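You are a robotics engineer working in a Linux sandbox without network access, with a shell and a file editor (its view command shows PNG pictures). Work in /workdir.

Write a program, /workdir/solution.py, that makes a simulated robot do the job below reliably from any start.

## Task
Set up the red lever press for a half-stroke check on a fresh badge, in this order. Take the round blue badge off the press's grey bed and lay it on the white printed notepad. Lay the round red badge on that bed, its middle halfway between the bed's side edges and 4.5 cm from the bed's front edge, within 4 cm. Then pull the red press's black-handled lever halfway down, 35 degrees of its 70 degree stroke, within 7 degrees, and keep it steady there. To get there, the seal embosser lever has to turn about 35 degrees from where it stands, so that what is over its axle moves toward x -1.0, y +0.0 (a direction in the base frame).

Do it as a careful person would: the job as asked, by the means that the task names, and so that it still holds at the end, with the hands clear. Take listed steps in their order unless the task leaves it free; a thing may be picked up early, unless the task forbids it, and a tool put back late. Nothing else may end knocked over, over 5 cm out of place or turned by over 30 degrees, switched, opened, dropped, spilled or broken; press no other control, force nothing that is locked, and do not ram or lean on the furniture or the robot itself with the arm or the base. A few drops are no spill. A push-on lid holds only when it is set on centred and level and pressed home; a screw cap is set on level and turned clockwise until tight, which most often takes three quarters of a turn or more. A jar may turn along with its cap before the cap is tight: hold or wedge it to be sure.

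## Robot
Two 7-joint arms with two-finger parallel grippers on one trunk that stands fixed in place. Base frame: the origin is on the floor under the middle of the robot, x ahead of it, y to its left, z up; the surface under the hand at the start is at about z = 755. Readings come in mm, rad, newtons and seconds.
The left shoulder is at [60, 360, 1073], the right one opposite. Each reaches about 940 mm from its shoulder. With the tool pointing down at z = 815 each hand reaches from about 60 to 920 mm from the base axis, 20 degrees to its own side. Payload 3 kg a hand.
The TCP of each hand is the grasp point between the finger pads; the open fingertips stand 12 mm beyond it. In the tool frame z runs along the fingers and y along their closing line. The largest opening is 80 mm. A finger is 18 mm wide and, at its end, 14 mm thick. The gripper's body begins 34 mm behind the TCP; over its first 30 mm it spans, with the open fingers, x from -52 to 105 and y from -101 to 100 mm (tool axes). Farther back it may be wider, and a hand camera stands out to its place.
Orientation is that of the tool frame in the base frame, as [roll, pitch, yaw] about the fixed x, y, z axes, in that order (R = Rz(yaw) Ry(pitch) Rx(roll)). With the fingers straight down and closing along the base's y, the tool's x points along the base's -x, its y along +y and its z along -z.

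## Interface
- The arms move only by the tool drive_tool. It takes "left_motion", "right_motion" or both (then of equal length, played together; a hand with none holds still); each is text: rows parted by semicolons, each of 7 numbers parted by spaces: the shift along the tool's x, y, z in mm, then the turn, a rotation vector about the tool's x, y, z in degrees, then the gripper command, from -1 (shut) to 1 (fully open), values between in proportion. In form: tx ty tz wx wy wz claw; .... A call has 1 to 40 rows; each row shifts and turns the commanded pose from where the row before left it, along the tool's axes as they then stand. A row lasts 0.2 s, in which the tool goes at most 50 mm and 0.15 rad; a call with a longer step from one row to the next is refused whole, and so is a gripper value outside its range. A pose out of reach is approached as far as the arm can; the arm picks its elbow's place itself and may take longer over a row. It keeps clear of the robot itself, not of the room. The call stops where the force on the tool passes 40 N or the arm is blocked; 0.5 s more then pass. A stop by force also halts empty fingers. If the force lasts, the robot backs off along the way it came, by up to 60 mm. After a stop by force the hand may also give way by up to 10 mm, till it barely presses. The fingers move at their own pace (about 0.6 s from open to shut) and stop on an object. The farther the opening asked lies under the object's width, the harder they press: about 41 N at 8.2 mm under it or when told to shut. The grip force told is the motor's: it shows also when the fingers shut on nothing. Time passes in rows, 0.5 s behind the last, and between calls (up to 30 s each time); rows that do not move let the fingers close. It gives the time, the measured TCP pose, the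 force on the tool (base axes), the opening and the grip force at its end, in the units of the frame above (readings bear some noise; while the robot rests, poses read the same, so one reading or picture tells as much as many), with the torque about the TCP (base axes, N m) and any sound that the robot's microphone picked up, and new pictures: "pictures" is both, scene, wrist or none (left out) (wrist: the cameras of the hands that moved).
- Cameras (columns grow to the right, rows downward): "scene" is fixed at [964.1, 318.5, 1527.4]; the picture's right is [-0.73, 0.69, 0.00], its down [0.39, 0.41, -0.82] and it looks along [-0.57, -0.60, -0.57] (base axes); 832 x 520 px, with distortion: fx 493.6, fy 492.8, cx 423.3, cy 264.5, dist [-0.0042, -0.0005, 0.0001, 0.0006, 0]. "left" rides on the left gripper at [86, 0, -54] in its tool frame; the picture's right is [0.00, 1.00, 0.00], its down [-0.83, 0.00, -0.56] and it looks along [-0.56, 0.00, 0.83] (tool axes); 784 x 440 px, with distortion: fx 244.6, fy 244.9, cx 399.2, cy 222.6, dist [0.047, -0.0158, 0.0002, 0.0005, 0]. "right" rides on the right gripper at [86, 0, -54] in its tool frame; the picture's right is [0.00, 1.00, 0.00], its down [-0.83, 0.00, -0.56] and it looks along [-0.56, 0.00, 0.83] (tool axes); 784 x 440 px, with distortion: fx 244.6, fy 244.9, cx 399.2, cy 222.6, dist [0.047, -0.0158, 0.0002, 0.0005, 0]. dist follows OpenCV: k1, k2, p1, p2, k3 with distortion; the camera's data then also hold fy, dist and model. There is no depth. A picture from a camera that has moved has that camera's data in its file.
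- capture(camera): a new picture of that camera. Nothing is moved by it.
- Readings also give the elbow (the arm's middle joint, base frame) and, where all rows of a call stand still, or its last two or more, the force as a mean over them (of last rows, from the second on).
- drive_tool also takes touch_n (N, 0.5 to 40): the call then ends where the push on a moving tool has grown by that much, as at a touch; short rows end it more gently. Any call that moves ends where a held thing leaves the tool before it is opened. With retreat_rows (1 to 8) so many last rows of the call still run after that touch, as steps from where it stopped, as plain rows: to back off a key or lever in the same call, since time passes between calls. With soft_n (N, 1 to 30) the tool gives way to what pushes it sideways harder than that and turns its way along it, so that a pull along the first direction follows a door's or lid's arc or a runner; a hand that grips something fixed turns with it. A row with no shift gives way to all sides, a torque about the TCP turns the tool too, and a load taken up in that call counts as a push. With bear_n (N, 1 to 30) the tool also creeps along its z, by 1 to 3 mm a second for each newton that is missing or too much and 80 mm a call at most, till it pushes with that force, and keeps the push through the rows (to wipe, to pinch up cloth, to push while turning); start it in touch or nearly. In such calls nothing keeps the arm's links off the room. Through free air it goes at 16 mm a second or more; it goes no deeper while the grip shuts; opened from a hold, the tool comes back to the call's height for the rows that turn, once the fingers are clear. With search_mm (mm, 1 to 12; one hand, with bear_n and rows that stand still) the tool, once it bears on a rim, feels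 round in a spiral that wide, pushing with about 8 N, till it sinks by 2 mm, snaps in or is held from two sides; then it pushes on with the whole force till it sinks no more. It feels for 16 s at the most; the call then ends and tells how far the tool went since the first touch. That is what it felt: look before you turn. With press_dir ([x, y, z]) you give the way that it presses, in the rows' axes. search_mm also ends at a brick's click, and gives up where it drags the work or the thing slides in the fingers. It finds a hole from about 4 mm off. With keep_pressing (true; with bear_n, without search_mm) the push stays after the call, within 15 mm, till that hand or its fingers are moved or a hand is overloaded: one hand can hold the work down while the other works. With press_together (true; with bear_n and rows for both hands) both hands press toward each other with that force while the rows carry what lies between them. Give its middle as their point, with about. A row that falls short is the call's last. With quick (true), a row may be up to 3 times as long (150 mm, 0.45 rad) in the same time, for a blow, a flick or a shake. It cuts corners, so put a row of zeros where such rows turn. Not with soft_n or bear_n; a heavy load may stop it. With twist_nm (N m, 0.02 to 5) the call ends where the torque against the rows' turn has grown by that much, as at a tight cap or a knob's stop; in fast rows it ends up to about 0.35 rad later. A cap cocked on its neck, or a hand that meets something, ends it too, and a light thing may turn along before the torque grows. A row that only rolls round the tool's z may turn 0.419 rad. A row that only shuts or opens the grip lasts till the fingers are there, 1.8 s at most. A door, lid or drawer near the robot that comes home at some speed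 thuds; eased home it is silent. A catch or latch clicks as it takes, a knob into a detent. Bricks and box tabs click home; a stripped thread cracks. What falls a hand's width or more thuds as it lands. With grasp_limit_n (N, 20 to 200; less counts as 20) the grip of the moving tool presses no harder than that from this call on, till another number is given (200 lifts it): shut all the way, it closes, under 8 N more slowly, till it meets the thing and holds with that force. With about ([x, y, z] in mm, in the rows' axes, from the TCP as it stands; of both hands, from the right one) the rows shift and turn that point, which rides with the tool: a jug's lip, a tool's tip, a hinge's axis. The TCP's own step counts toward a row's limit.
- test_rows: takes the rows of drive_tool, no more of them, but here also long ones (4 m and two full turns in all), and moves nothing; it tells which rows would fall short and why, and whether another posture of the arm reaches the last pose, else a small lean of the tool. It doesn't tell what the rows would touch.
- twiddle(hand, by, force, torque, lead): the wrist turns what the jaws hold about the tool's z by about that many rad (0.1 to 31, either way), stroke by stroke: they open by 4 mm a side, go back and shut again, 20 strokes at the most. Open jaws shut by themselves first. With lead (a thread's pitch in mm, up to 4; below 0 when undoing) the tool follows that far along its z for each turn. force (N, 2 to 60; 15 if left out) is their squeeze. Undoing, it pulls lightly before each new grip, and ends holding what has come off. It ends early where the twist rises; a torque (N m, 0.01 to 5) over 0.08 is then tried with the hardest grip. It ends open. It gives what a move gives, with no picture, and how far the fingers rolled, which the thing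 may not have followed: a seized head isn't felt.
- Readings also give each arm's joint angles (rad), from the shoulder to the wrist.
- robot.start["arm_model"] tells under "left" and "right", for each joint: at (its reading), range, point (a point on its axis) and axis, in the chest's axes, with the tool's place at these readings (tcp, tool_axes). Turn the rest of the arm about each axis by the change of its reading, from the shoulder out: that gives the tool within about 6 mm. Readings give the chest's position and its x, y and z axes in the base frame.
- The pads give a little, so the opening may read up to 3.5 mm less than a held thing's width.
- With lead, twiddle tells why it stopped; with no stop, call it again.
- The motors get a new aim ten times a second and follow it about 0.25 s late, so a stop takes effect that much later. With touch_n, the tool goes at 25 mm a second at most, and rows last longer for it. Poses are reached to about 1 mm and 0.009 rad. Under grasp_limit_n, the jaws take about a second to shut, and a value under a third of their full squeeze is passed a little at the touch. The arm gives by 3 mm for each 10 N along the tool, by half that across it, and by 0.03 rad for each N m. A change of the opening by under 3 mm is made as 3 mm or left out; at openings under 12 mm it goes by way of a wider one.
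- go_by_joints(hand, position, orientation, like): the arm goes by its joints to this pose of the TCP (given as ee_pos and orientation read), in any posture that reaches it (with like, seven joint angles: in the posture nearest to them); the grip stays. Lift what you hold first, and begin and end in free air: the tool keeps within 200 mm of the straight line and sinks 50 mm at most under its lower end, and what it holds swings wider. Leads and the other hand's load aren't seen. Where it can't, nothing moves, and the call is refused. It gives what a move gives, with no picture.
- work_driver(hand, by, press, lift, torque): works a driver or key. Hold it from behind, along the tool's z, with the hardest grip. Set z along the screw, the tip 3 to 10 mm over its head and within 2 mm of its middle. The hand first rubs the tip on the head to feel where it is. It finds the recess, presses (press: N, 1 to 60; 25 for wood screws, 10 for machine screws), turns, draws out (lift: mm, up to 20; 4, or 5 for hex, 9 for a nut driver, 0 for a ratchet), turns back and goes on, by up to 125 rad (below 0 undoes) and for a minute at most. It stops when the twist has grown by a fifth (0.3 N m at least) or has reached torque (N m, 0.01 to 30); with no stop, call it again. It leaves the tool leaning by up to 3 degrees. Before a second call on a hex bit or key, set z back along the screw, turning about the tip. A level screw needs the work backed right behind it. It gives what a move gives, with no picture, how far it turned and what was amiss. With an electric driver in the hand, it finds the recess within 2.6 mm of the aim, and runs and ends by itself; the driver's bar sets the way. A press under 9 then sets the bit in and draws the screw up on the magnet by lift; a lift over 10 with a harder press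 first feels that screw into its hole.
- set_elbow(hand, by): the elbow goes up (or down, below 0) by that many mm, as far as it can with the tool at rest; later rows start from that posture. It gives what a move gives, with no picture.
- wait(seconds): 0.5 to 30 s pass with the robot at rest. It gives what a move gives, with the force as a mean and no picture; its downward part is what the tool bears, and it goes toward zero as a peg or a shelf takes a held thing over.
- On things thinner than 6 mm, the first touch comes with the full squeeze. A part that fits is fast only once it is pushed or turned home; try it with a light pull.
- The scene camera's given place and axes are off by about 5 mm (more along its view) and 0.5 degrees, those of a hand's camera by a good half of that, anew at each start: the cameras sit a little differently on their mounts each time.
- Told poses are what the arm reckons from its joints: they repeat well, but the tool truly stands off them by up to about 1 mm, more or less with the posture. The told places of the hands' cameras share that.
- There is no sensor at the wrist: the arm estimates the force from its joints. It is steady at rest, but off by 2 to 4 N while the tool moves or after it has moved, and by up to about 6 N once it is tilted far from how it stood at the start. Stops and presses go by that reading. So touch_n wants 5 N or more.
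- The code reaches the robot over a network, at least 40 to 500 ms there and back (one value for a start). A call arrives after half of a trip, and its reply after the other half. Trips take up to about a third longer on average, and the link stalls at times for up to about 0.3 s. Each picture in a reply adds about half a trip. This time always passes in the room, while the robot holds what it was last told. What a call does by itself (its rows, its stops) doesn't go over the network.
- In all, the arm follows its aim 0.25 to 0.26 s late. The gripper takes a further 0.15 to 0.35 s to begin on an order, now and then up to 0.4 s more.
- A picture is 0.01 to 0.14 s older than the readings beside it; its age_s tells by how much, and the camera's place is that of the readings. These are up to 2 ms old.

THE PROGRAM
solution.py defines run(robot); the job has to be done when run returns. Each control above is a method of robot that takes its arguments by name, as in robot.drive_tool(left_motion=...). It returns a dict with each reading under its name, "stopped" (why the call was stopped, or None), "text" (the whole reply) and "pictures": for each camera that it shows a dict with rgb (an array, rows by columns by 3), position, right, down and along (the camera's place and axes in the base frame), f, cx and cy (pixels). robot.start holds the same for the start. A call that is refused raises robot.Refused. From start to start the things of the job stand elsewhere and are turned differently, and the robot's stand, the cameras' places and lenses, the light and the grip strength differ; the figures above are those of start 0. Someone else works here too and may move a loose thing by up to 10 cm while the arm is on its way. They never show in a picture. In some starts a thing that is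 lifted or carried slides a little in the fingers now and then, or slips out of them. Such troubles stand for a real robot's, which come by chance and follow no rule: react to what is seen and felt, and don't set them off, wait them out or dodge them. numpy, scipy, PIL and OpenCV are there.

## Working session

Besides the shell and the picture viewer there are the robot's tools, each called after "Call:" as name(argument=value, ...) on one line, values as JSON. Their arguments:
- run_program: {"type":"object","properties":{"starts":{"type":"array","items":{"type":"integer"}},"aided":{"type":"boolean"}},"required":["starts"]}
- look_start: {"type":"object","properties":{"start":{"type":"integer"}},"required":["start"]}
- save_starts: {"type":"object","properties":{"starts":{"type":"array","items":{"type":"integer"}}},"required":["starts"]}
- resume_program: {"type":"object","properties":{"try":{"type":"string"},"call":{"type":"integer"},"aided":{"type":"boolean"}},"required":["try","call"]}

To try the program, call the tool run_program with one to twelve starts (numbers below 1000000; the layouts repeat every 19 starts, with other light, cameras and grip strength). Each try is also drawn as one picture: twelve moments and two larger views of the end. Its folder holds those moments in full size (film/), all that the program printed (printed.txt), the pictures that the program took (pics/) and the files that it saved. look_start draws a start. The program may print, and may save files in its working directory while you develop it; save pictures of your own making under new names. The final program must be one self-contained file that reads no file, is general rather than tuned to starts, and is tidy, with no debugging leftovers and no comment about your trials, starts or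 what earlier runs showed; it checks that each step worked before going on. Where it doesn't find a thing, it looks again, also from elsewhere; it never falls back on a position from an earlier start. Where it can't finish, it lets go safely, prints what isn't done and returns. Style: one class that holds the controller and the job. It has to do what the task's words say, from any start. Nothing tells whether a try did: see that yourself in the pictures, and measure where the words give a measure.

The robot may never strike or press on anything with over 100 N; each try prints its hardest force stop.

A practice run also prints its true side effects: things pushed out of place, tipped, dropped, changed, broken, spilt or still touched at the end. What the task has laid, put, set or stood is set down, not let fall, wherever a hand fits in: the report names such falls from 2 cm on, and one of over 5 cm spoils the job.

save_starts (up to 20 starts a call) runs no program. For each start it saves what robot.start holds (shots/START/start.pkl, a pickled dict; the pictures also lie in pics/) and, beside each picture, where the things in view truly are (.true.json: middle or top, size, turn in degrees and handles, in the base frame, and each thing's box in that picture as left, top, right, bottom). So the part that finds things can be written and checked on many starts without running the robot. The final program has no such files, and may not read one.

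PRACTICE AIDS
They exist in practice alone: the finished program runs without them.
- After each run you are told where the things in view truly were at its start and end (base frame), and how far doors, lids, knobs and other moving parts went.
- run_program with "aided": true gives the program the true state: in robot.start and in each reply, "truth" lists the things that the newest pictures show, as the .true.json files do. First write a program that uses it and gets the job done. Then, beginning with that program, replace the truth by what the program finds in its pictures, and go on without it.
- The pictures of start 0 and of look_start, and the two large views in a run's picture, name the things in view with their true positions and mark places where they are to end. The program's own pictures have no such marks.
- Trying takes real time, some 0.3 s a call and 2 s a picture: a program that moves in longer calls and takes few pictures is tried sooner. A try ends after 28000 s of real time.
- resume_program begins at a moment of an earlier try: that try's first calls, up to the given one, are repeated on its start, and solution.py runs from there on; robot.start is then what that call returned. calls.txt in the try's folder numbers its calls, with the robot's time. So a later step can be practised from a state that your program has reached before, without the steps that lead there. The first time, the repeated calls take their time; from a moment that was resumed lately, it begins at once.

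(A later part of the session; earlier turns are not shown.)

```bash
cd /workdir && sed -n 450,920p core.py
```

```text
    def in_reach(self, hand, poses):
        path = between([self.pose(hand), *poses], 400.0, 45.0)
        try:
            return "every row is in reach" in self.robot.test_rows(**self.rows(hand, path))["text"]
        except self.robot.Refused:
            return False

    def shoulder(self, hand):
        return np.add(self.readings["chest position"], self.robot.start["arm_model"][hand]["point"][0])

    def wrist_room(self, hand, pose):
        """Distance from the shoulder to the wrist at a pose."""
        return np.linalg.norm(backed_off(pose, WRIST)[:3] - self.shoulder(hand))

    def above(self, hand, pose, distance=LOOKOUT):
        """The pose drawn back along the fingers; where that cramps the arm, raised and set upright instead."""
        if self.at_press(pose) or self.wrist_room(hand, backed_off(pose, LOOKOUT)) > WRIST_ROOM + 20:
            return backed_off(pose, distance)
        return np.r_[pose[:2], pose[2] + distance, pose[3], pose[4] * max(0.0, 1.0 - distance / LOOKOUT)]

    def unfold(self, hand):
        """Give a cramped arm room: lead the hand away from the shoulder and lessen its lean, if the way is free."""
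        pose = self.pose(hand)
        outward = pose[:2] - self.shoulder(hand)[:2]
        roomy = pose + np.r_[outward * 45.0 / np.linalg.norm(outward), 5.0, 0.0, 0.0]
        way = [roomy, np.r_[roomy[:4], min(roomy[4], GRASP_LEAN)]]
        if clearance(between([pose, *way], 15.0, 10.0), self.press_points()) > 5.0:
            self.move(hand, *way, step=20.0)

    def rise(self, hand):
        """Leave the work and go up above everything on the table. False where the arm did not get there."""
        for _ in range(2):
            pose = self.pose(hand)
            if pose[2] < FREE_Z:
                away = self.above(hand, pose, np.clip(TABLE + 170 - pose[2], 0.0, LOOKOUT))
                self.move(hand, away, np.r_[away[:2], TRAVEL_Z, away[3], min(away[4], GRASP_LEAN)])
            if self.pose(hand)[2] >= FREE_Z:
                return True
            if self.wrist_room(hand, self.pose(hand)) < WRIST_ROOM:
                self.unfold(hand)
        return False

    def travel(self, hand, pose):
        """Go to a pose by way of the free air above the table."""
        for _ in range(2):
            if self.rise(hand) and self.move(hand, at_height(pose, max(pose[2], TRAVEL_Z)), pose):
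                return
            if self.rise(hand) or self.pose(hand)[2] > TABLE + 160:
                self.swing_elbow_out(hand)
        raise Unfinished(f"the {hand} arm was stopped on its way")

    def park(self, hand):
        self.travel(hand, np.array([380.0, 340.0 if hand == "left" else -580.0, TRAVEL_Z + 40, 0.0, 0.0]))

    def swing_elbow_out(self, hand):
        """In free air, change the arm's posture to one that is not cramped lower down."""
        x, y, z = self.readings[f"{hand}_ee_pos"]
        with contextlib.suppress(self.robot.Refused):
            self.readings.update(self.robot.go_by_joints(hand=hand, position=[x, y, max(z, TRAVEL_Z)],
                                                         orientation=self.readings[f"{hand}_orientation"], like=ELBOW_OUT))

    # ------------------------------------------------------------ looking

    def look(self, camera):
        """A new picture; a hand's camera is put at its true place, and a held badge is masked."""
        pic = prepare(self.robot.capture(camera=camera)["pictures"][camera], camera != "scene")
        if camera != "scene":
            place, axes = self.frame(camera)
            pic["position"] = pic["position"] + axes @ self.shift[camera]
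            if self.claw[camera] == SHUT:
                held = project(pic, place + corners(((-32, 32), (-36, 36), (-4, 22))) @ axes.T)
                cv2.fillConvexPoly(pic["clear"], cv2.convexHull(held.astype(np.int32)), 0)
        return pic

    def calibrate(self, hand):
        """Park a hand and find its camera's true place from two pictures of its own fingers."""
        views = [(prepare(self.robot.start["pictures"][hand], True), *self.frame(hand))]
        self.park(hand)
        self.shift[hand] = camera_shift(views + [(self.look(hand), *self.frame(hand))])

    def overhead(self, hand, spot):
        """A pose high up, within the arm's reach, whose camera looks down on a spot."""
        shoulder = self.shoulder(hand)[:2]
        offset = np.array([max(spot[0] - 15.0, 300.0), spot[1]]) - shoulder
        return np.r_[shoulder + offset * min(1.0, TRAVEL_REACH / np.linalg.norm(offset)), TRAVEL_Z, 0.0, -12.0]

    def support(self, spot):
        """Height of the surface under a spot."""
        return TABLE + (BED_HEIGHT if self.at_press(spot) else PAD_THICK * self.on_pad(spot))

    def at_press(self, spot):
        return self.press is not None and bool(over(PRESS_BASE, to_frame(self.press, spot[:3])))

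    def on_pad(self, spot, margin=0.0):
        return self.pad is not None and bool(over(PAD, to_frame(self.pad, spot), margin))

    def spot_badge(self, pic, name, near, reach):
        """Note the spot on which a picture shows the badge to rest, and whether it leans. False if it isn't shown."""
        best, leaning, quality = None, None, 0.5
        for level in (TABLE + BED_HEIGHT,) if self.press is None else (TABLE, TABLE + BED_HEIGHT):
            for centre, _ in badge_fits(pic, name, near, level + BADGE_THICK, reach):
                rest = level if self.press is None else self.support(centre)
                centre, fit = fit_badge(pic, name, np.r_[centre[:2], rest + BADGE_THICK])
                if abs(rest - level) < BED_HEIGHT / 2 and fit > quality:
                    best, quality = np.r_[centre[:2], rest], fit
        if quality < 0.8 and self.retrying:
            pose, fit = fit_leaning_badge(pic, name, self.press)
            if fit > quality:
                best, leaning = np.r_[pose[:2], TABLE], pose
        if best is not None:
            self.badge[name], self.leaning = best, leaning
        return best is not None

    def spot_pad(self, pic, near, reach, least=0.75):
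        pad, quality = fit_pad(pic, near, reach)
        if quality > least:
            self.pad = pad
        return quality > least

    def search(self, hand, what, spot, confirm, likely=()):
        """Look for a thing with every camera and from place after place, the likely lookouts first.

        spot(picture, near, reach) notes the thing if the picture shows it; confirm() then makes sure of it.
        """
        lanes = (0.0, 250.0, -200.0) if hand == "left" else (-400.0, -150.0, -600.0)
        for lookout in [None, *likely, *(self.overhead(hand, (x, y)) for x in (430.0, 620.0) for y in lanes)]:
            if lookout is not None:
                self.travel(hand, lookout)
            cameras = [hand] if lookout is not None else [hand, OTHER[hand], "scene"]
            if any(spot(self.look(camera), WORK_CENTRE, WORK_REACH) for camera in cameras) and confirm():
                return
        raise Unfinished(f"the {what} was not found")

    def find_badge(self, hand, name):
        """Find a badge and bring the hand over it. One that the press hides from there is checked on the way down."""
        def confirm():
            spot = self.badge[name]
            hidden = self.leaning is not None or self.at_press(spot)
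            self.travel(hand, self.overhead(hand, spot))
            return hidden or self.spot_badge(self.look(hand), name, spot, 120.0)

        self.search(hand, f"{name} badge", lambda pic, near, reach: self.spot_badge(pic, name, near, reach), confirm,
                    front_views(self.press)[:1] if self.retrying else ())

    def find_pad(self, hand):
        """Find the notepad and bring the hand over it."""
        def confirm():
            self.travel(hand, self.overhead(hand, self.pad))
            return self.spot_pad(self.look(hand), self.pad, 120.0)

        self.search(hand, "notepad", self.spot_pad, confirm)

    def find_press(self):
        """Find the press by the blue badge on its bed, and measure it from the front."""
        self.find_badge("right", "blue")
        guess = np.r_[self.badge["blue"][:2] - BADGE_SEAT[:2], 0.0]
        for lookout in front_views(guess):
            self.travel("right", lookout)
            press, quality = fit_press(self.look("right"), guess)
            if quality > 0.25:
                self.press = press
                return
        raise Unfinished("the red press was not found")

    def map_clutter(self, hand):
        """From an overhead pose, add what stands on the table below to the things to keep clear of."""
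        start, pics = self.pose(hand), [self.look(hand)]
        inward = np.sign((360.0 if hand == "left" else -360.0) - start[1]) or 1.0
        for offset in ((0.0, 80.0 * inward), (-70.0, 0.0)):
            self.move(hand, start + np.r_[offset, 0.0, 0.0, 0.0])
            pics.append(self.look(hand))
        points = raised_points(pics, start, 280.0)
        points = points[~over(PRESS_BASE, to_frame(self.press, points), 15.0) & (points[:, 2] > TABLE + 25)]
        self.clutter = np.vstack([self.clutter, points])

    # ------------------------------------------------------------ planning

    def seat(self):
        return from_frame(self.press, BADGE_SEAT)

    def press_points(self):
        return np.zeros((0, 3)) if self.press is None else from_frame(self.press, PRESS_POINTS)

    def grasp_poses(self, spot):
        """The poses in which the hand can hold a badge that rests at a spot."""
        return [grasp_pose(spot, yaw) for yaw in ([self.press[2]] if self.at_press(spot) else YAWS)]

    def exits(self, pose, toward):
        """Ways at carrying height from a grasp pose out to where the hand may turn toward another pose."""
        (x, y, _), aim = to_frame(self.press, pose[:3]), to_frame(self.press, toward[:3])
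        if self.at_press(pose) and self.at_press(toward):
            options = [[]]
        elif self.at_press(pose):
            options = [[(LANE, y)]] + [[(x, np.sign(aim[1]) * GATE)]] * int(abs(aim[1]) > GATE)
        else:
            aside = y + np.sign(y) * 80.0
            options = [[]] + [[(LANE, y)], [(x, aside), (LANE, aside)], [(x, aside), (0.0, aside)]] * int(x > 0.0)
        z = CARRY_Z + grasp_pose(np.zeros(3), 0.0)[2]
        return [[pose] + [np.r_[from_frame(self.press, (*stop, 0.0))[:2], z, pose[3:]] for stop in [(x, y), *stops]]
                for stops in options]

    def hazard(self, hand, poses, obstacles):
        """How near a way through the poses comes to the press, to obstacles and to the arm's own shoulder."""
        swept = between(poses, 25.0, 15.0)
        unproven = [pose for pose in swept if abs(pose[3] - self.press[2]) > 2.0 or pose[2] < TABLE + BED_HEIGHT
                    or to_frame(self.press, pose[:3])[0] > GRASP_DEPTH]
        return (2 * max(0.0, 18.0 - clearance(unproven, self.press_points()))
                + max(0.0, 18.0 - clearance(swept, obstacles))
                + max(0.0, WRIST_ROOM - min(self.wrist_room(hand, pose) for pose in swept)) / 2)

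    def plan(self, hand, starts, ends):
        """The best way for a held badge from one of the starts to one of the ends: a list of poses, both included."""
        empty, obstacles = self.claw[hand] == OPEN, self.clutter
        if empty and not self.on_pad(starts[0][:3]):
            obstacles = np.vstack([obstacles, from_frame(self.pad, box_surface(PAD))])
        options = []
        for start, end in itertools.product(starts, ends):
            failures = sum(np.linalg.norm((start - failed)[:3]) < 20 and abs((start - failed + 90)[3] % 180 - 90) < 25
                           for failed in self.failed_grasps)
            for way_out, way_in in itertools.product(self.exits(start, end), self.exits(end, start)):
                way = way_out + way_in[::-1]
                route = [self.above(hand, start), *way] if empty else [*way, self.above(hand, end)]
                legs = np.diff(way, axis=0)
                effort = np.linalg.norm(legs[:, :3], axis=1).sum() / 60 + np.abs(legs[:, 3]).sum() / 20
                options.append((self.hazard(hand, route, obstacles) + effort + 8 * failures, way, route))
        options.sort(key=lambda option: option[0])
        for _, way, route in options[:20]:
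            if self.in_reach(hand, route + [at_height(route[-1], TRAVEL_Z)] * (not empty)):
                return way
        return options[0][1]

    # ------------------------------------------------------------ badges

    def draw_out(self, hand, spot):
        """Slide a badge forward from under the press's head with one fingertip; the hand passes beside the head."""
        x, y, _ = to_frame(self.press, spot)
        side = 1.0 if y >= 0 else -1.0
        forward = np.r_[turned("z", self.press[2])[:, 0], 0.0, 0.0]

        def finger_at(depth, lift):
            attitude = np.r_[self.press[2], np.interp(depth, (55.0, 88.0), (GRASP_LEAN, DRAG_LEAN))]
            tip = tool_axes(np.r_[0, 0, 0, attitude]) @ [FINGER_HALF_WIDTH, -45.0 * side, FINGER_TIP]
            point = (depth, side * max(abs(y), 12.0), BED_HEIGHT + BADGE_THICK + lift)
            return np.r_[from_frame(self.press, point) - tip, attitude]

        aim = min(x - 15.0, DRAG_DEPTH)
        if self.move(hand, finger_at(aim - 50.0, 15.0), finger_at(aim - 15.0, 5.0), step=15.0):
            touched = self.feel(hand, finger_at(aim, 4.0))
            over_badge = self.pose(hand) - forward * 1.2 * touched
            if self.move(hand, over_badge) and self.feel(hand, at_height(over_badge, over_badge[2] - 9.0)):
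                start, stroke = self.pose(hand), min(DRAG_STROKE, x - BADGE_SEAT[0] + 4.0)
                self.follow(hand, between([start, start - forward * stroke], 3.0, 2.0), bear_n=8.0,
                            press_dir=(-self.frame(hand)[1][2]).tolist())
        here = self.pose(hand)
        self.move(hand, at_height(here, here[2] + 8.0) - forward * 3.0, finger_at(45.0, 20.0), step=10.0)

    def lay_flat(self, hand, pose):
        """Take a badge from where it leans against the press, and put it down flat a little way off."""
        if self.move(hand, backed_off(pose, 25.0), step=15.0):
            self.feel(hand, pose)
            self.grip(hand, SHUT)
            self.carry(hand, np.r_[pose[:3] + turned("z", pose[3]) @ [-60.0, 0.0, 5.0], pose[3], 0.0])
            self.let_go(hand)

    def pick(self, hand, name):
        """Close in on a badge, looking again on the way, and grip it. False where that failed."""
        for _ in range(8):
            spot = self.badge[name]
            buried = self.at_press(spot) and to_frame(self.press, spot)[0] > GRASP_DEPTH
            poses = self.grasp_poses(self.seat() if buried else spot) if self.leaning is None else [self.leaning]
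            pose = poses[0] if len(poses) == 1 else self.plan(hand, poses, self.grasp_poses(self.seat()))[0]
            lookout = self.above(hand, pose)
            if self.hazard(hand, [self.pose(hand), lookout], self.clutter) > 3.0:
                self.travel(hand, lookout)
            for stop in (lookout, self.above(hand, pose, 45.0)):
                if not (self.move(hand, stop) and self.spot_badge(self.look(hand), name, spot, 130.0)):
                    return False
                if np.linalg.norm(self.badge[name] - spot) > 8.0:
                    break
            else:
                if self.leaning is not None:
                    self.lay_flat(hand, self.leaning)
                elif buried:
                    self.draw_out(hand, self.badge[name])
                else:
                    return self.close_on(hand, grasp_pose(self.badge[name], pose[3]))
            if not (self.move(hand, lookout) and self.spot_badge(self.look(hand), name, spot, 130.0)):
                return False
        return False

    def close_on(self, hand, pose):
        """Feel for the surface with the open fingers and shut them on the badge just above it."""
        if (self.move(hand, at_height(pose, pose[2] + 16.0), step=15.0)
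                and not self.feel(hand, at_height(pose, pose[2] + 4.0), step=1.5)):
            self.feel(hand, at_height(pose, pose[2] - 8.0))
        if abs(self.pose(hand)[2] - pose[2]) < 6.5:
            self.move(hand, at_height(pose, self.pose(hand)[2] + 0.8))
            self.grip(hand, SHUT)
        if not self.holds(hand, 2 * BADGE_RADIUS):
            self.failed_grasps.append(pose)
        return self.holds(hand, 2 * BADGE_RADIUS)

    def carry(self, hand, *poses):
        return self.move(hand, *poses, step=25.0) and self.holds(hand, 2 * BADGE_RADIUS)

    def set_down(self, hand, pose):
        """Lower the held badge till it rests, and let go. False where it was lost before that."""
        if not self.carry(hand, at_height(pose, pose[2] + 12.0)):
            return False
        if not self.feel(hand, at_height(pose, pose[2] + 5.0), step=1.5):
            self.feel(hand, at_height(pose, pose[2] - 8.0))
        rested = self.holds(hand, 2 * BADGE_RADIUS)
        self.grip(hand, OPEN)
        self.move(hand, self.above(hand, self.pose(hand)), step=30.0)
        return rested

    def bring_to_pad(self, hand):
        """Carry the held badge over the notepad, following it if it was moved, and set it down."""
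        for _ in range(4):
            aim = self.pad
            *way, pose = self.plan(hand, [self.pose(hand)], self.grasp_poses(np.r_[aim[:2], TABLE + PAD_THICK]))
            if not self.carry(hand, *way[1:]):
                return False
            if not any(self.spot_pad(self.look(camera), aim, 130.0, least=0.55) for camera in (hand, OTHER[hand], "scene")):
                if not self.carry(hand, self.above(hand, pose)):
                    return False
                self.spot_pad(self.look(hand), aim, 130.0, least=0.55)
            if np.linalg.norm(self.pad[:2] - aim[:2]) < 10.0:
                return self.set_down(hand, pose)
        return False

    def bring_to_bed(self, hand):
        *way, pose = self.plan(hand, [self.pose(hand)], self.grasp_poses(self.seat()))
        return self.carry(hand, *way[1:]) and self.set_down(hand, pose)

    def lies_right(self, pic, name):
        """Whether a picture shows the badge at the place that the job asks for."""
        if name == "blue":
            return (self.spot_pad(pic, self.pad, 120.0) and self.spot_badge(pic, name, self.pad, 130.0)
                    and self.on_pad(self.badge[name], 3.0 - BADGE_RADIUS))
        return self.spot_badge(pic, name, self.seat(), 130.0) and np.linalg.norm(self.badge[name] - self.seat()) < 15.0

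    def transfer(self, hand, name, bring):
        """Pick a badge up and bring it to its place, as often as it takes till it is seen to lie there."""
        for attempt in range(12):
            self.retrying = attempt > 0
            self.find_badge(hand, name)
            if self.wrist_room(hand, self.pose(hand)) < 2 * WRIST_ROOM and self.rise(hand):
                self.swing_elbow_out(hand)
            if self.pick(hand, name) and bring(hand):
                if self.lies_right(self.look(hand), name):
                    break
                self.travel(hand, self.overhead(hand, self.pose(hand)))
                if self.lies_right(self.look(hand), name):
                    break
            self.let_go(hand)
            self.rise(hand)
            if name == "blue":
                self.find_pad(hand)
        else:
            raise Unfinished(f"the {name} badge could not be laid in its place")
        self.retrying = False

    def let_go(self, hand):
        """Open the hand, after lowering a held badge onto whatever is below it."""
        if self.holds(hand, 2 * BADGE_RADIUS):
            self.feel(hand, at_height(self.pose(hand), TABLE), step=1.0)
        if self.claw[hand] != OPEN:
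            self.grip(hand, OPEN)

    # ------------------------------------------------------------ lever

    def handle_pose(self, angle):
        """The pose that holds the end of the handle, in line with the lever."""
        return np.r_[from_frame(self.press, PIVOT + HANDLE_GRIP * turned("y", -angle)[:, 2]), self.press[2], angle]

    def lever_angle(self, hand):
        """Measure the lever from high at its side, where the pale table lies behind the handle."""
        for lookout in ((110.0, -125.0, 535.0), (40.0, -150.0, 500.0), (150.0, -90.0, 500.0)):
            self.travel(hand, np.r_[from_frame(self.press, lookout), self.press[2] + 90.0, -10.0])
            angle, quality = fit_lever(self.look(hand), self.press)
            if quality > 0.4:
                return angle
        raise Unfinished("the lever's handle was not found")

    def pull(self, hand, angle):
        """Grip the handle where it stands and lead it along its arc to half stroke."""
        pose = self.handle_pose(angle)
        self.travel(hand, backed_off(pose, 70.0))
        if self.feel(hand, pose, step=5.0):
            return False
        self.grip(hand, SHUT)
        if not self.holds(hand, HANDLE_WIDTH):
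            return False
        arc = np.linspace(angle, HALF_STROKE, int(abs(HALF_STROKE - angle)) + 2)[1:]
        return self.follow(hand, [self.handle_pose(a) for a in arc]) and self.holds(hand, HANDLE_WIDTH)

    def set_lever(self, hand):
        """Pull the lever halfway. If it stays there by itself the hand leaves it; if not, the hand holds it."""
        angle, sprang_back = self.lever_angle(hand), 0
        for _ in range(5):
            pulled = self.pull(hand, angle)
            if pulled:
                self.wait(4.0)
                if sprang_back >= 2:
                    return
            self.grip(hand, OPEN)
            self.move(hand, backed_off(self.pose(hand), 70.0), step=20.0)
            angle = self.lever_angle(hand)
            if abs(angle - HALF_STROKE) < 3.5:
                self.wait(3.0)
                later, quality = fit_lever(self.look(hand), self.press)
                if quality > 0.3 and abs(later - angle) < 1.5:
                    return
                angle = self.lever_angle(hand)
            sprang_back += pulled
        raise Unfinished("the lever did not stay at half stroke")

    # ------------------------------------------------------------ the whole

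    def hand_for(self, spot):
        """The hand on the same side of the press as a spot."""
        return "left" if spot[1] > self.press[1] else "right"

    def work(self):
        for hand in ("left", "right"):
            self.calibrate(hand)
        self.find_press()

        self.find_pad("right")
        hand = self.hand_for(self.pad)
        if hand != "right":
            self.park("right")
            self.find_pad(hand)
        self.map_clutter(hand)
        self.transfer(hand, "blue", self.bring_to_pad)
        self.park(hand)
        self.todo.pop(0)

        self.find_badge("left", "red")
        hand = self.hand_for(self.badge["red"])
        if hand != "left":
            self.park("left")
            self.find_badge(hand, "red")
        self.map_clutter(hand)
        self.transfer(hand, "red", self.bring_to_bed)
        self.park(hand)
        self.todo.pop(0)

        self.set_lever("right")
        self.todo.pop(0)

    def run(self):
        try:
            self.work()
        except (Unfinished, self.robot.Refused) as trouble:
            print(f"Stopped: {trouble}. Not done: {'; '.join(self.todo)}.")
            for hand in ("left", "right"):
                try:
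                    self.let_go(hand)
                    self.rise(hand)
                except self.robot.Refused as refusal:
                    print(f"The {hand} hand could not be drawn back: {refusal}")
        else:
            print("Done: blue badge on the notepad, red badge on the bed, lever at half stroke.")


def run(robot):
    PressJob(robot).run()
```

```bash
cd /workdir && (python3 -m pyflakes core.py 2>&1 | head; awk 'length>130 {print FILENAME": "FNR": "length}' core.py; for n in $(grep -oE '^[A-Z_, ]+ =' core.py | tr -d '=' | tr ',' ' '); do c=$(grep -ow "$n" core.py | wc -l); [ $c -lt 2 ] && echo unused $n; done; for n in $(grep -oE 'def [a-z_]+' core.py | cut -c5-); do c=$(grep -ow "$n" core.py | wc -l); [ $c -lt 2 ] && echo unused def $n; done; cp core.py core_v4.py; cp core.py solution.py; python3 -c "import solution; print('ok')"; md5sum solution.py)
```

```text
python3.13: No module named pyflakes
unused def __init__
ok
ac61adf652e97ec170e5ee9961488c25  solution.py
```

Call:
run_program(starts=[100,101,102,103,104,105,106,107,108,110], aided=false)

```text
start 100: the program ran to its end; ended at 152 s after 86 calls; force stops 0; side effects: none; picture: runs/024_start100/film.png
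truly, at the start (base frame, mm): blue badge blank middle [496.0, -200.0, 799.0], turned -90.0 degrees; pad of statements middle [479.0, -462.0, 758.0], turned 176.0 degrees; red badge blank middle [481.0, -48.0, 759.0], turned -150.0 degrees; seal embosser bed top [541.0, -200.0, 795.0], turned -90.0 degrees; seal embosser lever middle [600.0, -254.0, 1010.0], turned to 0.0 degrees (shut 0.0, open 70.0); badge press lever middle [720.0, -404.0, 1013.0], turned to 0.0 degrees (shut 0.0, open 70.0)
truly, at the end (base frame, mm): blue badge blank middle [476.0, -465.0, 765.0], turned -90.0 degrees; pad of statements middle [479.0, -462.0, 758.0], turned 176.0 degrees; red badge blank middle [498.0, -201.0, 799.0], turned -120.0 degrees; seal embosser bed top [541.0, -200.0, 795.0], turned -90.0 degrees; seal embosser lever middle [528.0, -254.0, 987.0], turned to 34.8 degrees (shut 0.0, open 70.0); badge press lever middle [720.0, -404.0, 1013.0], turned to 0.0 degrees (shut 0.0, open 70.0)
truly, parts that move: seal embosser lever turns from 0 (shut) to 70 (open) degrees: 0 at the start, 0 to 34.8 on the way, 34.8 at the end; badge press lever turns from 0 (shut) to 70 (open) degrees: 0 at the start, 0 to 0 on the way, 0 at the end; seal embosser ram slides from -1 (shut) to 31 (open) mm: -1 at the start, -1 to 13.9 on the way, 13.9 at the end; badge press ram slides from -1 (shut) to 31 (open) mm: -1 at the start, -1 to -1 on the way, -1 at the end; cream cabinet top drawer key turns from 0 (shut) to 90 (open) degrees: -0 at the start, -0 to -0 on the way, -0 at the end; cream cabinet top drawer slides from 0 (shut) to 285 (open) mm: 0 at the start, 0 to 0 on the way, 0 at the end; cream cabinet middle drawer slides from 0 (shut) to 285 (open) mm: 0 at the start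, 0 to 0 on the way, 0 at the end
Done: blue badge on the notepad, red badge on the bed, lever at half stroke.

start 101: the program ran to its end; ended at 155 s after 93 calls; force stops 0; side effects: none; picture: runs/024_start101/film.png
truly, at the start (base frame, mm): blue badge blank middle [546.0, -150.0, 799.0], turned -90.0 degrees; pad of statements middle [440.0, -344.0, 758.0], turned 67.0 degrees; red badge blank middle [408.0, -107.0, 759.0], turned -93.0 degrees; seal embosser bed top [591.0, -150.0, 795.0], turned -90.0 degrees; seal embosser lever middle [650.0, -204.0, 1010.0], turned to 0.0 degrees (shut 0.0, open 70.0); badge press lever middle [770.0, -354.0, 1013.0], turned to 0.0 degrees (shut 0.0, open 70.0)
truly, at the end (base frame, mm): blue badge blank middle [441.0, -347.0, 765.0], turned 45.0 degrees; pad of statements middle [440.0, -344.0, 758.0], turned 67.0 degrees; red badge blank middle [548.0, -149.0, 799.0], turned -97.0 degrees; seal embosser bed top [591.0, -150.0, 795.0], turned -90.0 degrees; seal embosser lever middle [576.0, -204.0, 986.0], turned to 36.0 degrees (shut 0.0, open 70.0); badge press lever middle [770.0, -354.0, 1013.0], turned to 0.0 degrees (shut 0.0, open 70.0)
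truly, parts that move: seal embosser lever turns from 0 (shut) to 70 (open) degrees: 0 at the start, 0 to 36 on the way, 36 at the end; badge press lever turns from 0 (shut) to 70 (open) degrees: 0 at the start, 0 to 0 on the way, 0 at the end; seal embosser ram slides from -1 (shut) to 31 (open) mm: -1 at the start, -1 to 14.4 on the way, 14.4 at the end; badge press ram slides from -1 (shut) to 31 (open) mm: -1 at the start, -1 to -1 on the way, -1 at the end; cream cabinet top drawer key turns from 0 (shut) to 90 (open) degrees: -0 at the start, -0 to -0 on the way, -0 at the end; cream cabinet top drawer slides from 0 (shut) to 285 (open) mm: 0 at the start, 0 to 0 on the way, 0 at the end
Done: blue badge on the notepad, red badge on the bed, lever at half stroke.

start 102: the program ran to its end; ended at 149 s after 87 calls; force stops 0; side effects: none; picture: runs/024_start102/film.png
truly, at the start (base frame, mm): blue badge blank middle [496.0, -150.0, 799.0], turned -90.0 degrees; pad of statements middle [402.0, -362.0, 758.0], turned -64.0 degrees; red badge blank middle [387.0, 150.0, 759.0], turned 106.0 degrees; seal embosser bed top [541.0, -150.0, 795.0], turned -90.0 degrees; seal embosser lever middle [600.0, -204.0, 1010.0], turned to 0.0 degrees (shut 0.0, open 70.0); badge press lever middle [720.0, -354.0, 1013.0], turned to 0.0 degrees (shut 0.0, open 70.0)
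truly, at the end (base frame, mm): blue badge blank middle [403.0, -364.0, 765.0], turned -165.0 degrees; pad of statements middle [402.0, -362.0, 758.0], turned -64.0 degrees; red badge blank middle [499.0, -152.0, 799.0], turned 75.0 degrees; seal embosser bed top [541.0, -150.0, 795.0], turned -90.0 degrees; seal embosser lever middle [528.0, -204.0, 987.0], turned to 34.9 degrees (shut 0.0, open 70.0); badge press lever middle [720.0, -354.0, 1013.0], turned to 0.0 degrees (shut 0.0, open 70.0)
truly, parts that move: seal embosser lever turns from 0 (shut) to 70 (open) degrees: 0 at the start, 0 to 34.9 on the way, 34.9 at the end; badge press lever turns from 0 (shut) to 70 (open) degrees: 0 at the start, 0 to 0 on the way, 0 at the end; seal embosser ram slides from -1 (shut) to 31 (open) mm: -1 at the start, -1 to 14 on the way, 14 at the end; badge press ram slides from -1 (shut) to 31 (open) mm: -1 at the start, -1 to -1 on the way, -1 at the end; cream cabinet top drawer key turns from 0 (shut) to 90 (open) degrees: -0 at the start, -0 to -0 on the way, -0 at the end; cream cabinet top drawer slides from 0 (shut) to 285 (open) mm: 0 at the start, 0 to 0 on the way, 0 at the end; cream cabinet middle drawer slides from 0 (shut) to 285 (open) mm: 0 at the start, 0 to 0 on the way, 0 at the end
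Done: blue badge on the notepad, red badge on the bed, lever at half stroke.

start 103: the program ran to its end; ended at 153 s after 87 calls; force stops 0; side effects: none; picture: runs/024_start103/film.png
truly, at the start (base frame, mm): blue badge blank middle [546.0, -150.0, 799.0], turned -90.0 degrees; pad of statements middle [451.0, -320.0, 758.0], turned 127.0 degrees; red badge blank middle [466.0, 28.0, 759.0], turned 114.0 degrees; seal embosser bed top [591.0, -150.0, 795.0], turned -90.0 degrees; seal embosser lever middle [650.0, -204.0, 1010.0], turned to 0.0 degrees (shut 0.0, open 70.0)
truly, at the end (base frame, mm): blue badge blank middle [450.0, -325.0, 765.0], turned 45.0 degrees; pad of statements middle [451.0, -320.0, 758.0], turned 127.0 degrees; red badge blank middle [548.0, -151.0, 799.0], turned 114.0 degrees; seal embosser bed top [591.0, -150.0, 795.0], turned -90.0 degrees; seal embosser lever middle [577.0, -204.0, 987.0], turned to 35.4 degrees (shut 0.0, open 70.0); badge press lever middle [770.0, -354.0, 1013.0], turned to 0.0 degrees (shut 0.0, open 70.0)
truly, parts that move: seal embosser lever turns from 0 (shut) to 70 (open) degrees: 0 at the start, 0 to 35.4 on the way, 35.4 at the end; badge press lever turns from 0 (shut) to 70 (open) degrees: 0 at the start, 0 to 0 on the way, 0 at the end; seal embosser ram slides from -1 (shut) to 31 (open) mm: -1 at the start, -1 to 14.2 on the way, 14.2 at the end; badge press ram slides from -1 (shut) to 31 (open) mm: -1 at the start, -1 to -1 on the way, -1 at the end; cream cabinet top drawer key turns from 0 (shut) to 90 (open) degrees: -0 at the start, -0 to -0 on the way, -0 at the end; cream cabinet top drawer slides from 0 (shut) to 285 (open) mm: 0 at the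 start, 0 to 0 on the way, 0 at the end; cream cabinet middle drawer slides from 0 (shut) to 285 (open) mm: 0 at the start, 0 to 0 on the way, 0 at the end
Done: blue badge on the notepad, red badge on the bed, lever at half stroke.

start 104: the program ran to its end; ended at 158 s after 88 calls; force stops 0; side effects: none; picture: runs/024_start104/film.png
truly, at the start (base frame, mm): blue badge blank middle [496.0, -200.0, 799.0], turned -90.0 degrees; pad of statements middle [398.0, -431.0, 758.0], turned -68.0 degrees; red badge blank middle [364.0, 155.0, 759.0], turned -116.0 degrees; seal embosser bed top [541.0, -200.0, 795.0], turned -90.0 degrees; seal embosser lever middle [600.0, -254.0, 1010.0], turned to 0.0 degrees (shut 0.0, open 70.0)
truly, at the end (base frame, mm): blue badge blank middle [398.0, -431.0, 765.0], turned 150.0 degrees; pad of statements middle [398.0, -431.0, 758.0], turned -68.0 degrees; red badge blank middle [499.0, -200.0, 799.0], turned -131.0 degrees; seal embosser bed top [541.0, -200.0, 795.0], turned -90.0 degrees; seal embosser lever middle [528.0, -254.0, 987.0], turned to 35.0 degrees (shut 0.0, open 70.0); badge press lever middle [720.0, -404.0, 1013.0], turned to 0.0 degrees (shut 0.0, open 70.0)
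truly, parts that move: seal embosser lever turns from 0 (shut) to 70 (open) degrees: 0 at the start, 0 to 35 on the way, 35 at the end; badge press lever turns from 0 (shut) to 70 (open) degrees: 0 at the start, 0 to 0 on the way, 0 at the end; seal embosser ram slides from -1 (shut) to 31 (open) mm: -1 at the start, -1 to 14 on the way, 14 at the end; badge press ram slides from -1 (shut) to 31 (open) mm: -1 at the start, -1 to -1 on the way, -1 at the end; cream cabinet top drawer key turns from 0 (shut) to 90 (open) degrees: -0 at the start, -0 to -0 on the way, -0 at the end; cream cabinet top drawer slides from 0 (shut) to 285 (open) mm: 0 at the start, 0 to 0 on the way, 0 at the end
Done: blue badge on the notepad, red badge on the bed, lever at half stroke.

start 105: the program ran to its end; ended at 196 s after 114 calls; force stops 0; side effects: none; picture: runs/024_start105/film.png
truly, at the start (base frame, mm): blue badge blank middle [546.0, -150.0, 799.0], turned -90.0 degrees; pad of statements middle [523.0, -437.0, 758.0], turned -51.0 degrees; red badge blank middle [517.0, -6.0, 759.0], turned 125.0 degrees; seal embosser bed top [591.0, -150.0, 795.0], turned -90.0 degrees; seal embosser lever middle [650.0, -204.0, 1010.0], turned to 0.0 degrees (shut 0.0, open 70.0); badge press lever middle [770.0, -354.0, 1013.0], turned to 0.0 degrees (shut 0.0, open 70.0)
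truly, at the end (base frame, mm): blue badge blank middle [520.0, -440.0, 765.0], turned 178.0 degrees; pad of statements middle [523.0, -437.0, 758.0], turned -51.0 degrees; red badge blank middle [546.0, -150.0, 799.0], turned 154.0 degrees; seal embosser bed top [591.0, -150.0, 795.0], turned -90.0 degrees; seal embosser lever middle [574.0, -204.0, 985.0], turned to 37.1 degrees (shut 0.0, open 70.0); badge press lever middle [770.0, -354.0, 1013.0], turned to 0.0 degrees (shut 0.0, open 70.0)
truly, parts that move: seal embosser lever turns from 0 (shut) to 70 (open) degrees: 0 at the start, 0 to 37.1 on the way, 37.1 at the end; badge press lever turns from 0 (shut) to 70 (open) degrees: 0 at the start, 0 to 0 on the way, 0 at the end; seal embosser ram slides from -1 (shut) to 31 (open) mm: -1 at the start, -1 to 14.9 on the way, 14.9 at the end; badge press ram slides from -1 (shut) to 31 (open) mm: -1 at the start, -1 to -1 on the way, -1 at the end; cream cabinet top drawer key turns from 0 (shut) to 90 (open) degrees: -0 at the start, -0 to -0 on the way, -0 at the end; cream cabinet top drawer slides from 0 (shut) to 285 (open) mm: 0 at the start, 0 to 0 on the way, 0 at the end
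Done: blue badge on the notepad, red badge on the bed, lever at half stroke.

start 106: the program ran to its end; ended at 262 s after 129 calls; force stops 0; side effects: none; picture: runs/024_start106/film.png
truly, at the start (base frame, mm): blue badge blank middle [446.0, -150.0, 799.0], turned -90.0 degrees; pad of statements middle [392.0, -444.0, 758.0], turned -40.0 degrees; red badge blank middle [328.0, -95.0, 759.0], turned 29.0 degrees; seal embosser bed top [491.0, -150.0, 795.0], turned -90.0 degrees; seal embosser lever middle [550.0, -204.0, 1010.0], turned to 0.0 degrees (shut 0.0, open 70.0); badge press lever middle [670.0, -354.0, 1013.0], turned to 0.0 degrees (shut 0.0, open 70.0); bronze tea tin lid middle [815.0, 88.0, 899.0], turned -100.0 degrees
truly, at the end (base frame, mm): blue badge blank middle [392.0, -442.0, 765.0], turned 164.0 degrees; pad of statements middle [392.0, -444.0, 758.0], turned -40.0 degrees; red badge blank middle [449.0, -150.0, 799.0], turned 29.0 degrees; seal embosser bed top [491.0, -149.0, 795.0], turned -91.0 degrees; seal embosser lever middle [477.0, -203.0, 987.0], turned to 35.4 degrees (shut 0.0, open 70.0); badge press lever middle [670.0, -354.0, 1013.0], turned to 0.0 degrees (shut 0.0, open 70.0)
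truly, parts that move: seal embosser lever turns from 0 (shut) to 70 (open) degrees: 0 at the start, 0 to 35.4 on the way, 35.4 at the end; badge press lever turns from 0 (shut) to 70 (open) degrees: 0 at the start, 0 to 0 on the way, 0 at the end; seal embosser ram slides from -1 (shut) to 31 (open) mm: -1 at the start, -1 to 14.2 on the way, 14.2 at the end; badge press ram slides from -1 (shut) to 31 (open) mm: -1 at the start, -1 to -1 on the way, -1 at the end; cream cabinet top drawer key turns from 0 (shut) to 90 (open) degrees: -0 at the start, -0 to -0 on the way, -0 at the end; cream cabinet top drawer slides from 0 (shut) to 285 (open) mm: 0 at the start, 0 to 0 on the way, 0 at the end; cream cabinet middle drawer slides from 0 (shut) to 285 (open) mm: 0 at the start, 0 to 0 on the way, 0 at the end
Done: blue badge on the notepad, red badge on the bed, lever at half stroke.

start 107: the program ran to its end; ended at 160 s after 87 calls; force stops 0; side effects: none; picture: runs/024_start107/film.png
truly, at the start (base frame, mm): blue badge blank middle [496.0, -150.0, 799.0], turned -90.0 degrees; pad of statements middle [412.0, -335.0, 758.0], turned 32.0 degrees; red badge blank middle [534.0, 233.0, 759.0], turned -44.0 degrees; seal embosser bed top [541.0, -150.0, 795.0], turned -90.0 degrees; seal embosser lever middle [600.0, -204.0, 1010.0], turned to 0.0 degrees (shut 0.0, open 70.0); badge press lever middle [720.0, -354.0, 1013.0], turned to 0.0 degrees (shut 0.0, open 70.0)
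truly, at the end (base frame, mm): blue badge blank middle [411.0, -338.0, 765.0], turned -150.0 degrees; pad of statements middle [412.0, -335.0, 758.0], turned 32.0 degrees; red badge blank middle [496.0, -151.0, 799.0], turned -45.0 degrees; seal embosser bed top [541.0, -150.0, 795.0], turned -90.0 degrees; seal embosser lever middle [526.0, -204.0, 986.0], turned to 36.1 degrees (shut 0.0, open 70.0); badge press lever middle [720.0, -354.0, 1013.0], turned to 0.0 degrees (shut 0.0, open 70.0)
truly, parts that move: seal embosser lever turns from 0 (shut) to 70 (open) degrees: 0 at the start, 0 to 36.1 on the way, 36.1 at the end; badge press lever turns from 0 (shut) to 70 (open) degrees: 0 at the start, 0 to 0 on the way, 0 at the end; seal embosser ram slides from -1 (shut) to 31 (open) mm: -1 at the start, -1 to 14.5 on the way, 14.5 at the end; badge press ram slides from -1 (shut) to 31 (open) mm: -1 at the start, -1 to -1 on the way, -1 at the end; cream cabinet top drawer key turns from 0 (shut) to 90 (open) degrees: -0 at the start, -0 to -0 on the way, -0 at the end; cream cabinet top drawer slides from 0 (shut) to 285 (open) mm: 0 at the start, 0 to 0 on the way, 0 at the end
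Done: blue badge on the notepad, red badge on the bed, lever at half stroke.

start 108: the program ran to its end; ended at 197 s after 107 calls; force stops 0; side effects: none; picture: runs/024_start108/film.png
truly, at the start (base frame, mm): blue badge blank middle [546.0, -150.0, 799.0], turned -90.0 degrees; pad of statements middle [463.0, -371.0, 758.0], turned 35.0 degrees; red badge blank middle [658.0, -24.0, 759.0], turned 112.0 degrees; seal embosser bed top [591.0, -150.0, 795.0], turned -90.0 degrees; seal embosser lever middle [650.0, -204.0, 1010.0], turned to 0.0 degrees (shut 0.0, open 70.0); badge press lever middle [770.0, -354.0, 1013.0], turned to 0.0 degrees (shut 0.0, open 70.0)
truly, at the end (base frame, mm): blue badge blank middle [461.0, -370.0, 765.0], turned 173.0 degrees; pad of statements middle [463.0, -371.0, 758.0], turned 35.0 degrees; red badge blank middle [550.0, -150.0, 799.0], turned -173.0 degrees; seal embosser bed top [591.0, -150.0, 795.0], turned -90.0 degrees; seal embosser lever middle [578.0, -204.0, 987.0], turned to 35.1 degrees (shut 0.0, open 70.0); badge press lever middle [770.0, -354.0, 1013.0], turned to 0.0 degrees (shut 0.0, open 70.0)
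truly, parts that move: seal embosser lever turns from 0 (shut) to 70 (open) degrees: 0 at the start, 0 to 35.1 on the way, 35.1 at the end; badge press lever turns from 0 (shut) to 70 (open) degrees: 0 at the start, 0 to 0 on the way, 0 at the end; seal embosser ram slides from -1 (shut) to 31 (open) mm: -1 at the start, -1 to 14.1 on the way, 14 at the end; badge press ram slides from -1 (shut) to 31 (open) mm: -1 at the start, -1 to -1 on the way, -1 at the end; cream cabinet top drawer key turns from 0 (shut) to 90 (open) degrees: -0 at the start, -0 to -0 on the way, -0 at the end; cream cabinet top drawer slides from 0 (shut) to 285 (open) mm: 0 at the start, 0 to 0 on the way, 0 at the end
Done: blue badge on the notepad, red badge on the bed, lever at half stroke.

start 110: the program ran to its end; ended at 204 s after 116 calls; force stops 0; side effects: none; picture: runs/024_start110/film.png
truly, at the start (base frame, mm): blue badge blank middle [446.0, -150.0, 799.0], turned -90.0 degrees; pad of statements middle [462.0, -417.0, 758.0], turned 168.0 degrees; red badge blank middle [645.0, -11.0, 759.0], turned -11.0 degrees; seal embosser bed top [491.0, -150.0, 795.0], turned -90.0 degrees; seal embosser lever middle [550.0, -204.0, 1010.0], turned to 0.0 degrees (shut 0.0, open 70.0); badge press lever middle [670.0, -354.0, 1013.0], turned to 0.0 degrees (shut 0.0, open 70.0)
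truly, at the end (base frame, mm): blue badge blank middle [461.0, -420.0, 765.0], turned -110.0 degrees; pad of statements middle [462.0, -417.0, 758.0], turned 168.0 degrees; red badge blank middle [448.0, -151.0, 799.0], turned 94.0 degrees; seal embosser bed top [491.0, -150.0, 795.0], turned -90.0 degrees; seal embosser lever middle [476.0, -204.0, 986.0], turned to 36.0 degrees (shut 0.0, open 70.0); badge press lever middle [670.0, -354.0, 1013.0], turned to 0.0 degrees (shut 0.0, open 70.0)
truly, parts that move: seal embosser lever turns from 0 (shut) to 70 (open) degrees: 0 at the start, 0 to 36 on the way, 36 at the end; badge press lever turns from 0 (shut) to 70 (open) degrees: 0 at the start, 0 to 0 on the way, 0 at the end; seal embosser ram slides from -1 (shut) to 31 (open) mm: -1 at the start, -1 to 14.4 on the way, 14.4 at the end; badge press ram slides from -1 (shut) to 31 (open) mm: -1 at the start, -1 to -1 on the way, -1 at the end; cream cabinet top drawer key turns from 0 (shut) to 90 (open) degrees: -0 at the start, -0 to -0 on the way, -0 at the end; cream cabinet top drawer slides from 0 (shut) to 285 (open) mm: 0 at the start, 0 to 0 on the way, 0 at the end
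Done: blue badge on the notepad, red badge on the bed, lever at half stroke.
```

View /workdir/runs/024_start106/film.png

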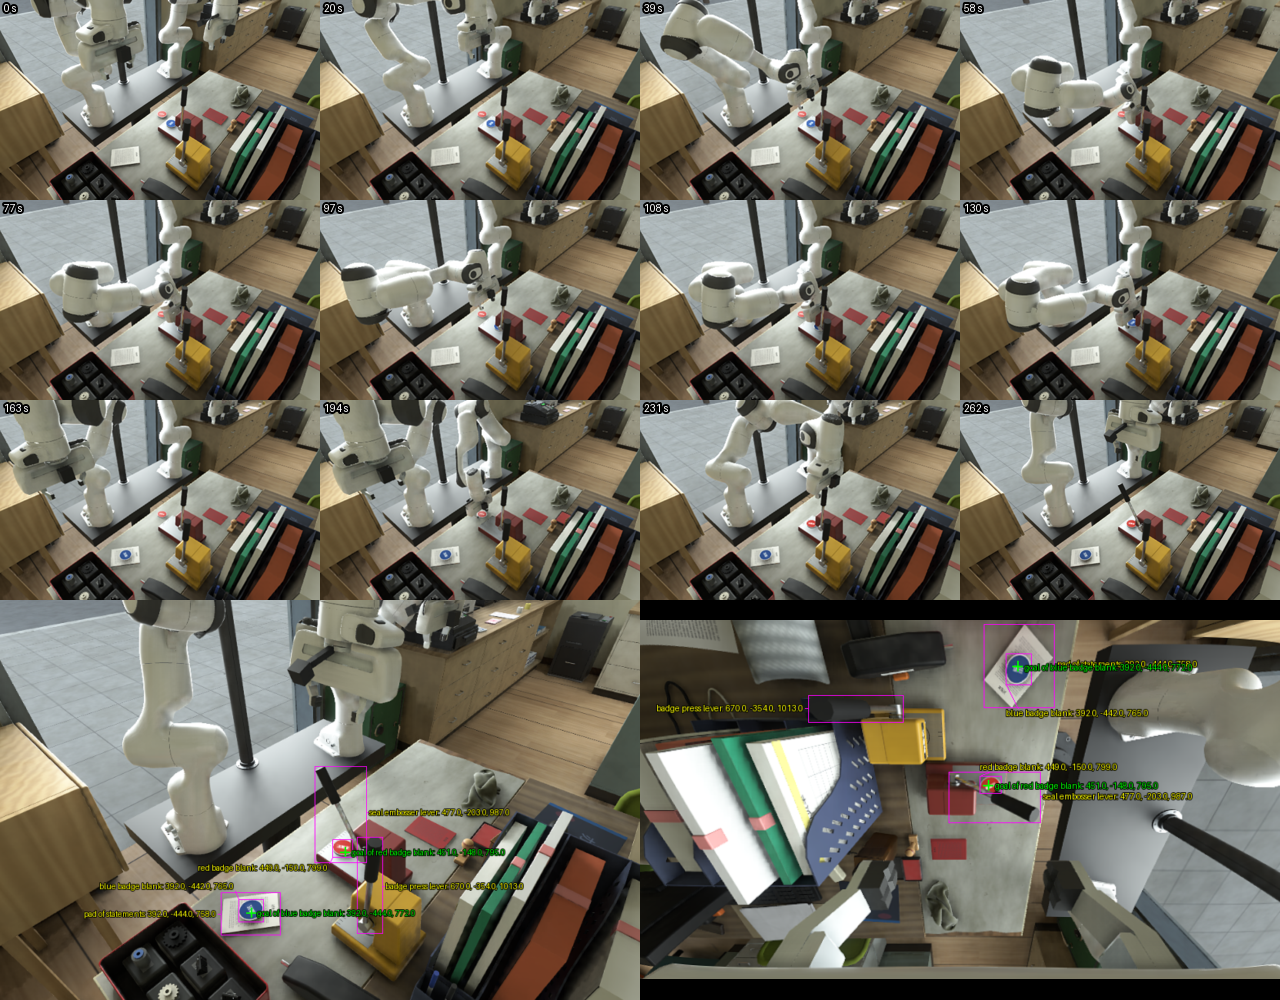

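```bash
cd /workdir && ls runs/024_start106 runs/024_start106/pics | head -100; cut -c1-200 runs/024_start106/calls.txt
```

```text
runs/024_start106:
calls.txt
film
film.png
pics
printed.txt
solution.py

runs/024_start106/pics:
000_left.json
000_left.png
000_right.json
000_right.png
000_scene.json
000_scene.png
002_left.json
002_left.png
005_right.json
005_right.png
006_right.json
006_right.png
009_right.json
009_right.png
011_right.json
011_right.png
012_right.json
012_right.png
016_right.json
016_right.png
017_right.json
017_right.png
020_right.json
020_right.png
022_right.json
022_right.png
023_right.json
023_right.png
029_right.json
029_right.png
031_right.json
031_right.png
033_right.json
033_right.png
036_right.json
036_right.png
038_right.json
038_right.png
049_right.json
049_right.png
052_right.json
052_right.png
054_right.json
054_right.png
065_right.json
065_right.png
068_right.json
068_right.png
070_right.json
070_right.png
081_right.json
081_right.png
083_right.json
083_right.png
086_right.json
086_right.png
096_right.json
096_right.png
103_right.json
103_right.png
107_left.json
107_left.png
109_left.json
109_left.png
110_left.json
110_left.png
112_left.json
112_left.png
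115_left.json
115_left.png
116_left.json
116_left.png
118_left.json
118_left.png
123_left.json
123_left.png
125_left.json
125_left.png
140_left.json
140_left.png
145_right.json
145_right.png
157_right.json
157_right.png
160_right.json
160_right.png
1 3.5 s drive_tool
2 3.9 s capture
3 6.4 s drive_tool
4 6.7 s capture
5 7.3 s capture
6 11.6 s drive_tool
7 11.9 s capture
8 15.2 s drive_tool
9 15.4 s capture
10 16.1 s capture
11 19.6 s drive_tool
12 22.6 s drive_tool
13 22.9 s capture
14 23.5 s capture
15 25.1 s drive_tool
16 25.4 s capture
17 27.3 s drive_tool
18 27.6 s capture
19 28.5 s capture
20 32.2 s drive_tool
21 36.2 s go_by_joints
22 39.1 s drive_tool
23 39.4 s capture
24 41.0 s drive_tool
25 41.3 s capture
26 43.7 s drive_tool
27 44.2 s capture
28 46.2 s drive_tool
29 46.5 s capture
30 48.1 s drive_tool
31 48.5 s capture
32 52.1 s drive_tool
33 57.8 s drive_tool
34 58.8 s drive_tool
35 62.0 s drive_tool
36 66.0 s drive_tool
37 68.4 s drive_tool
38 70.2 s drive_tool
39 70.6 s capture
40 71.8 s drive_tool
41 72.1 s capture
42 73.8 s drive_tool
43 74.1 s capture
44 77.5 s drive_tool
45 83.1 s drive_tool
46 84.1 s drive_tool
47 87.0 s drive_tool
48 91.2 s drive_tool
49 93.6 s drive_tool
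50 95.4 s drive_tool
51 95.7 s capture
52 97.0 s drive_tool
53 97.3 s capture
54 98.9 s drive_tool
55 99.3 s capture
56 102.5 s drive_tool
57 107.3 s drive_tool
58 108.3 s drive_tool
59 111.2 s drive_tool
60 115.2 s drive_tool
61 117.3 s drive_tool
62 119.1 s drive_tool
63 119.4 s capture
64 120.6 s drive_tool
65 121.0 s capture
66 122.6 s drive_tool
67 122.9 s capture
68 124.8 s drive_tool
69 127.4 s drive_tool
70 130.2 s drive_tool
71 131.2 s drive_tool
72 133.2 s drive_tool
73 133.9 s test_rows
74 143.3 s drive_tool
75 143.6 s capture
76 145.4 s drive_tool
77 147.2 s drive_tool
78 150.4 s drive_tool
79 151.8 s drive_tool
80 154.0 s drive_tool
81 154.3 s capture
82 157.7 s drive_tool
83 163.2 s drive_tool
84 163.5 s capture
85 168.0 s drive_tool
86 168.3 s capture
87 168.8 s capture
88 170.4 s drive_tool
89 170.8 s capture
90 172.6 s drive_tool
91 172.9 s capture
92 173.9 s capture
93 175.9 s drive_tool
94 176.2 s capture
95 179.9 s go_by_joints
96 180.5 s test_rows
97 183.5 s drive_tool
98 183.8 s capture
99 185.6 s drive_tool
100 185.9 s capture
101 187.8 s drive_tool
102 190.2 s drive_tool
103 193.1 s drive_tool
104 194.1 s drive_tool
105 196.0 s drive_tool
106 196.3 s test_rows
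107 200.0 s drive_tool
108 201.0 s drive_tool
109 202.8 s drive_tool
110 206.0 s drive_tool
111 207.2 s drive_tool
112 209.4 s drive_tool
113 209.8 s capture
114 212.8 s drive_tool
115 217.3 s drive_tool
116 222.1 s drive_tool
117 222.4 s capture
118 227.4 s drive_tool
119 231.2 s drive_tool
120 233.1 s drive_tool
121 241.1 s drive_tool
122 245.9 s wait
123 248.2 s drive_tool
124 250.2 s drive_tool
125 252.2 s drive_tool
126 257.0 s drive_tool
127 257.4 s capture
128 261.4 s wait
129 261.7 s capture
```

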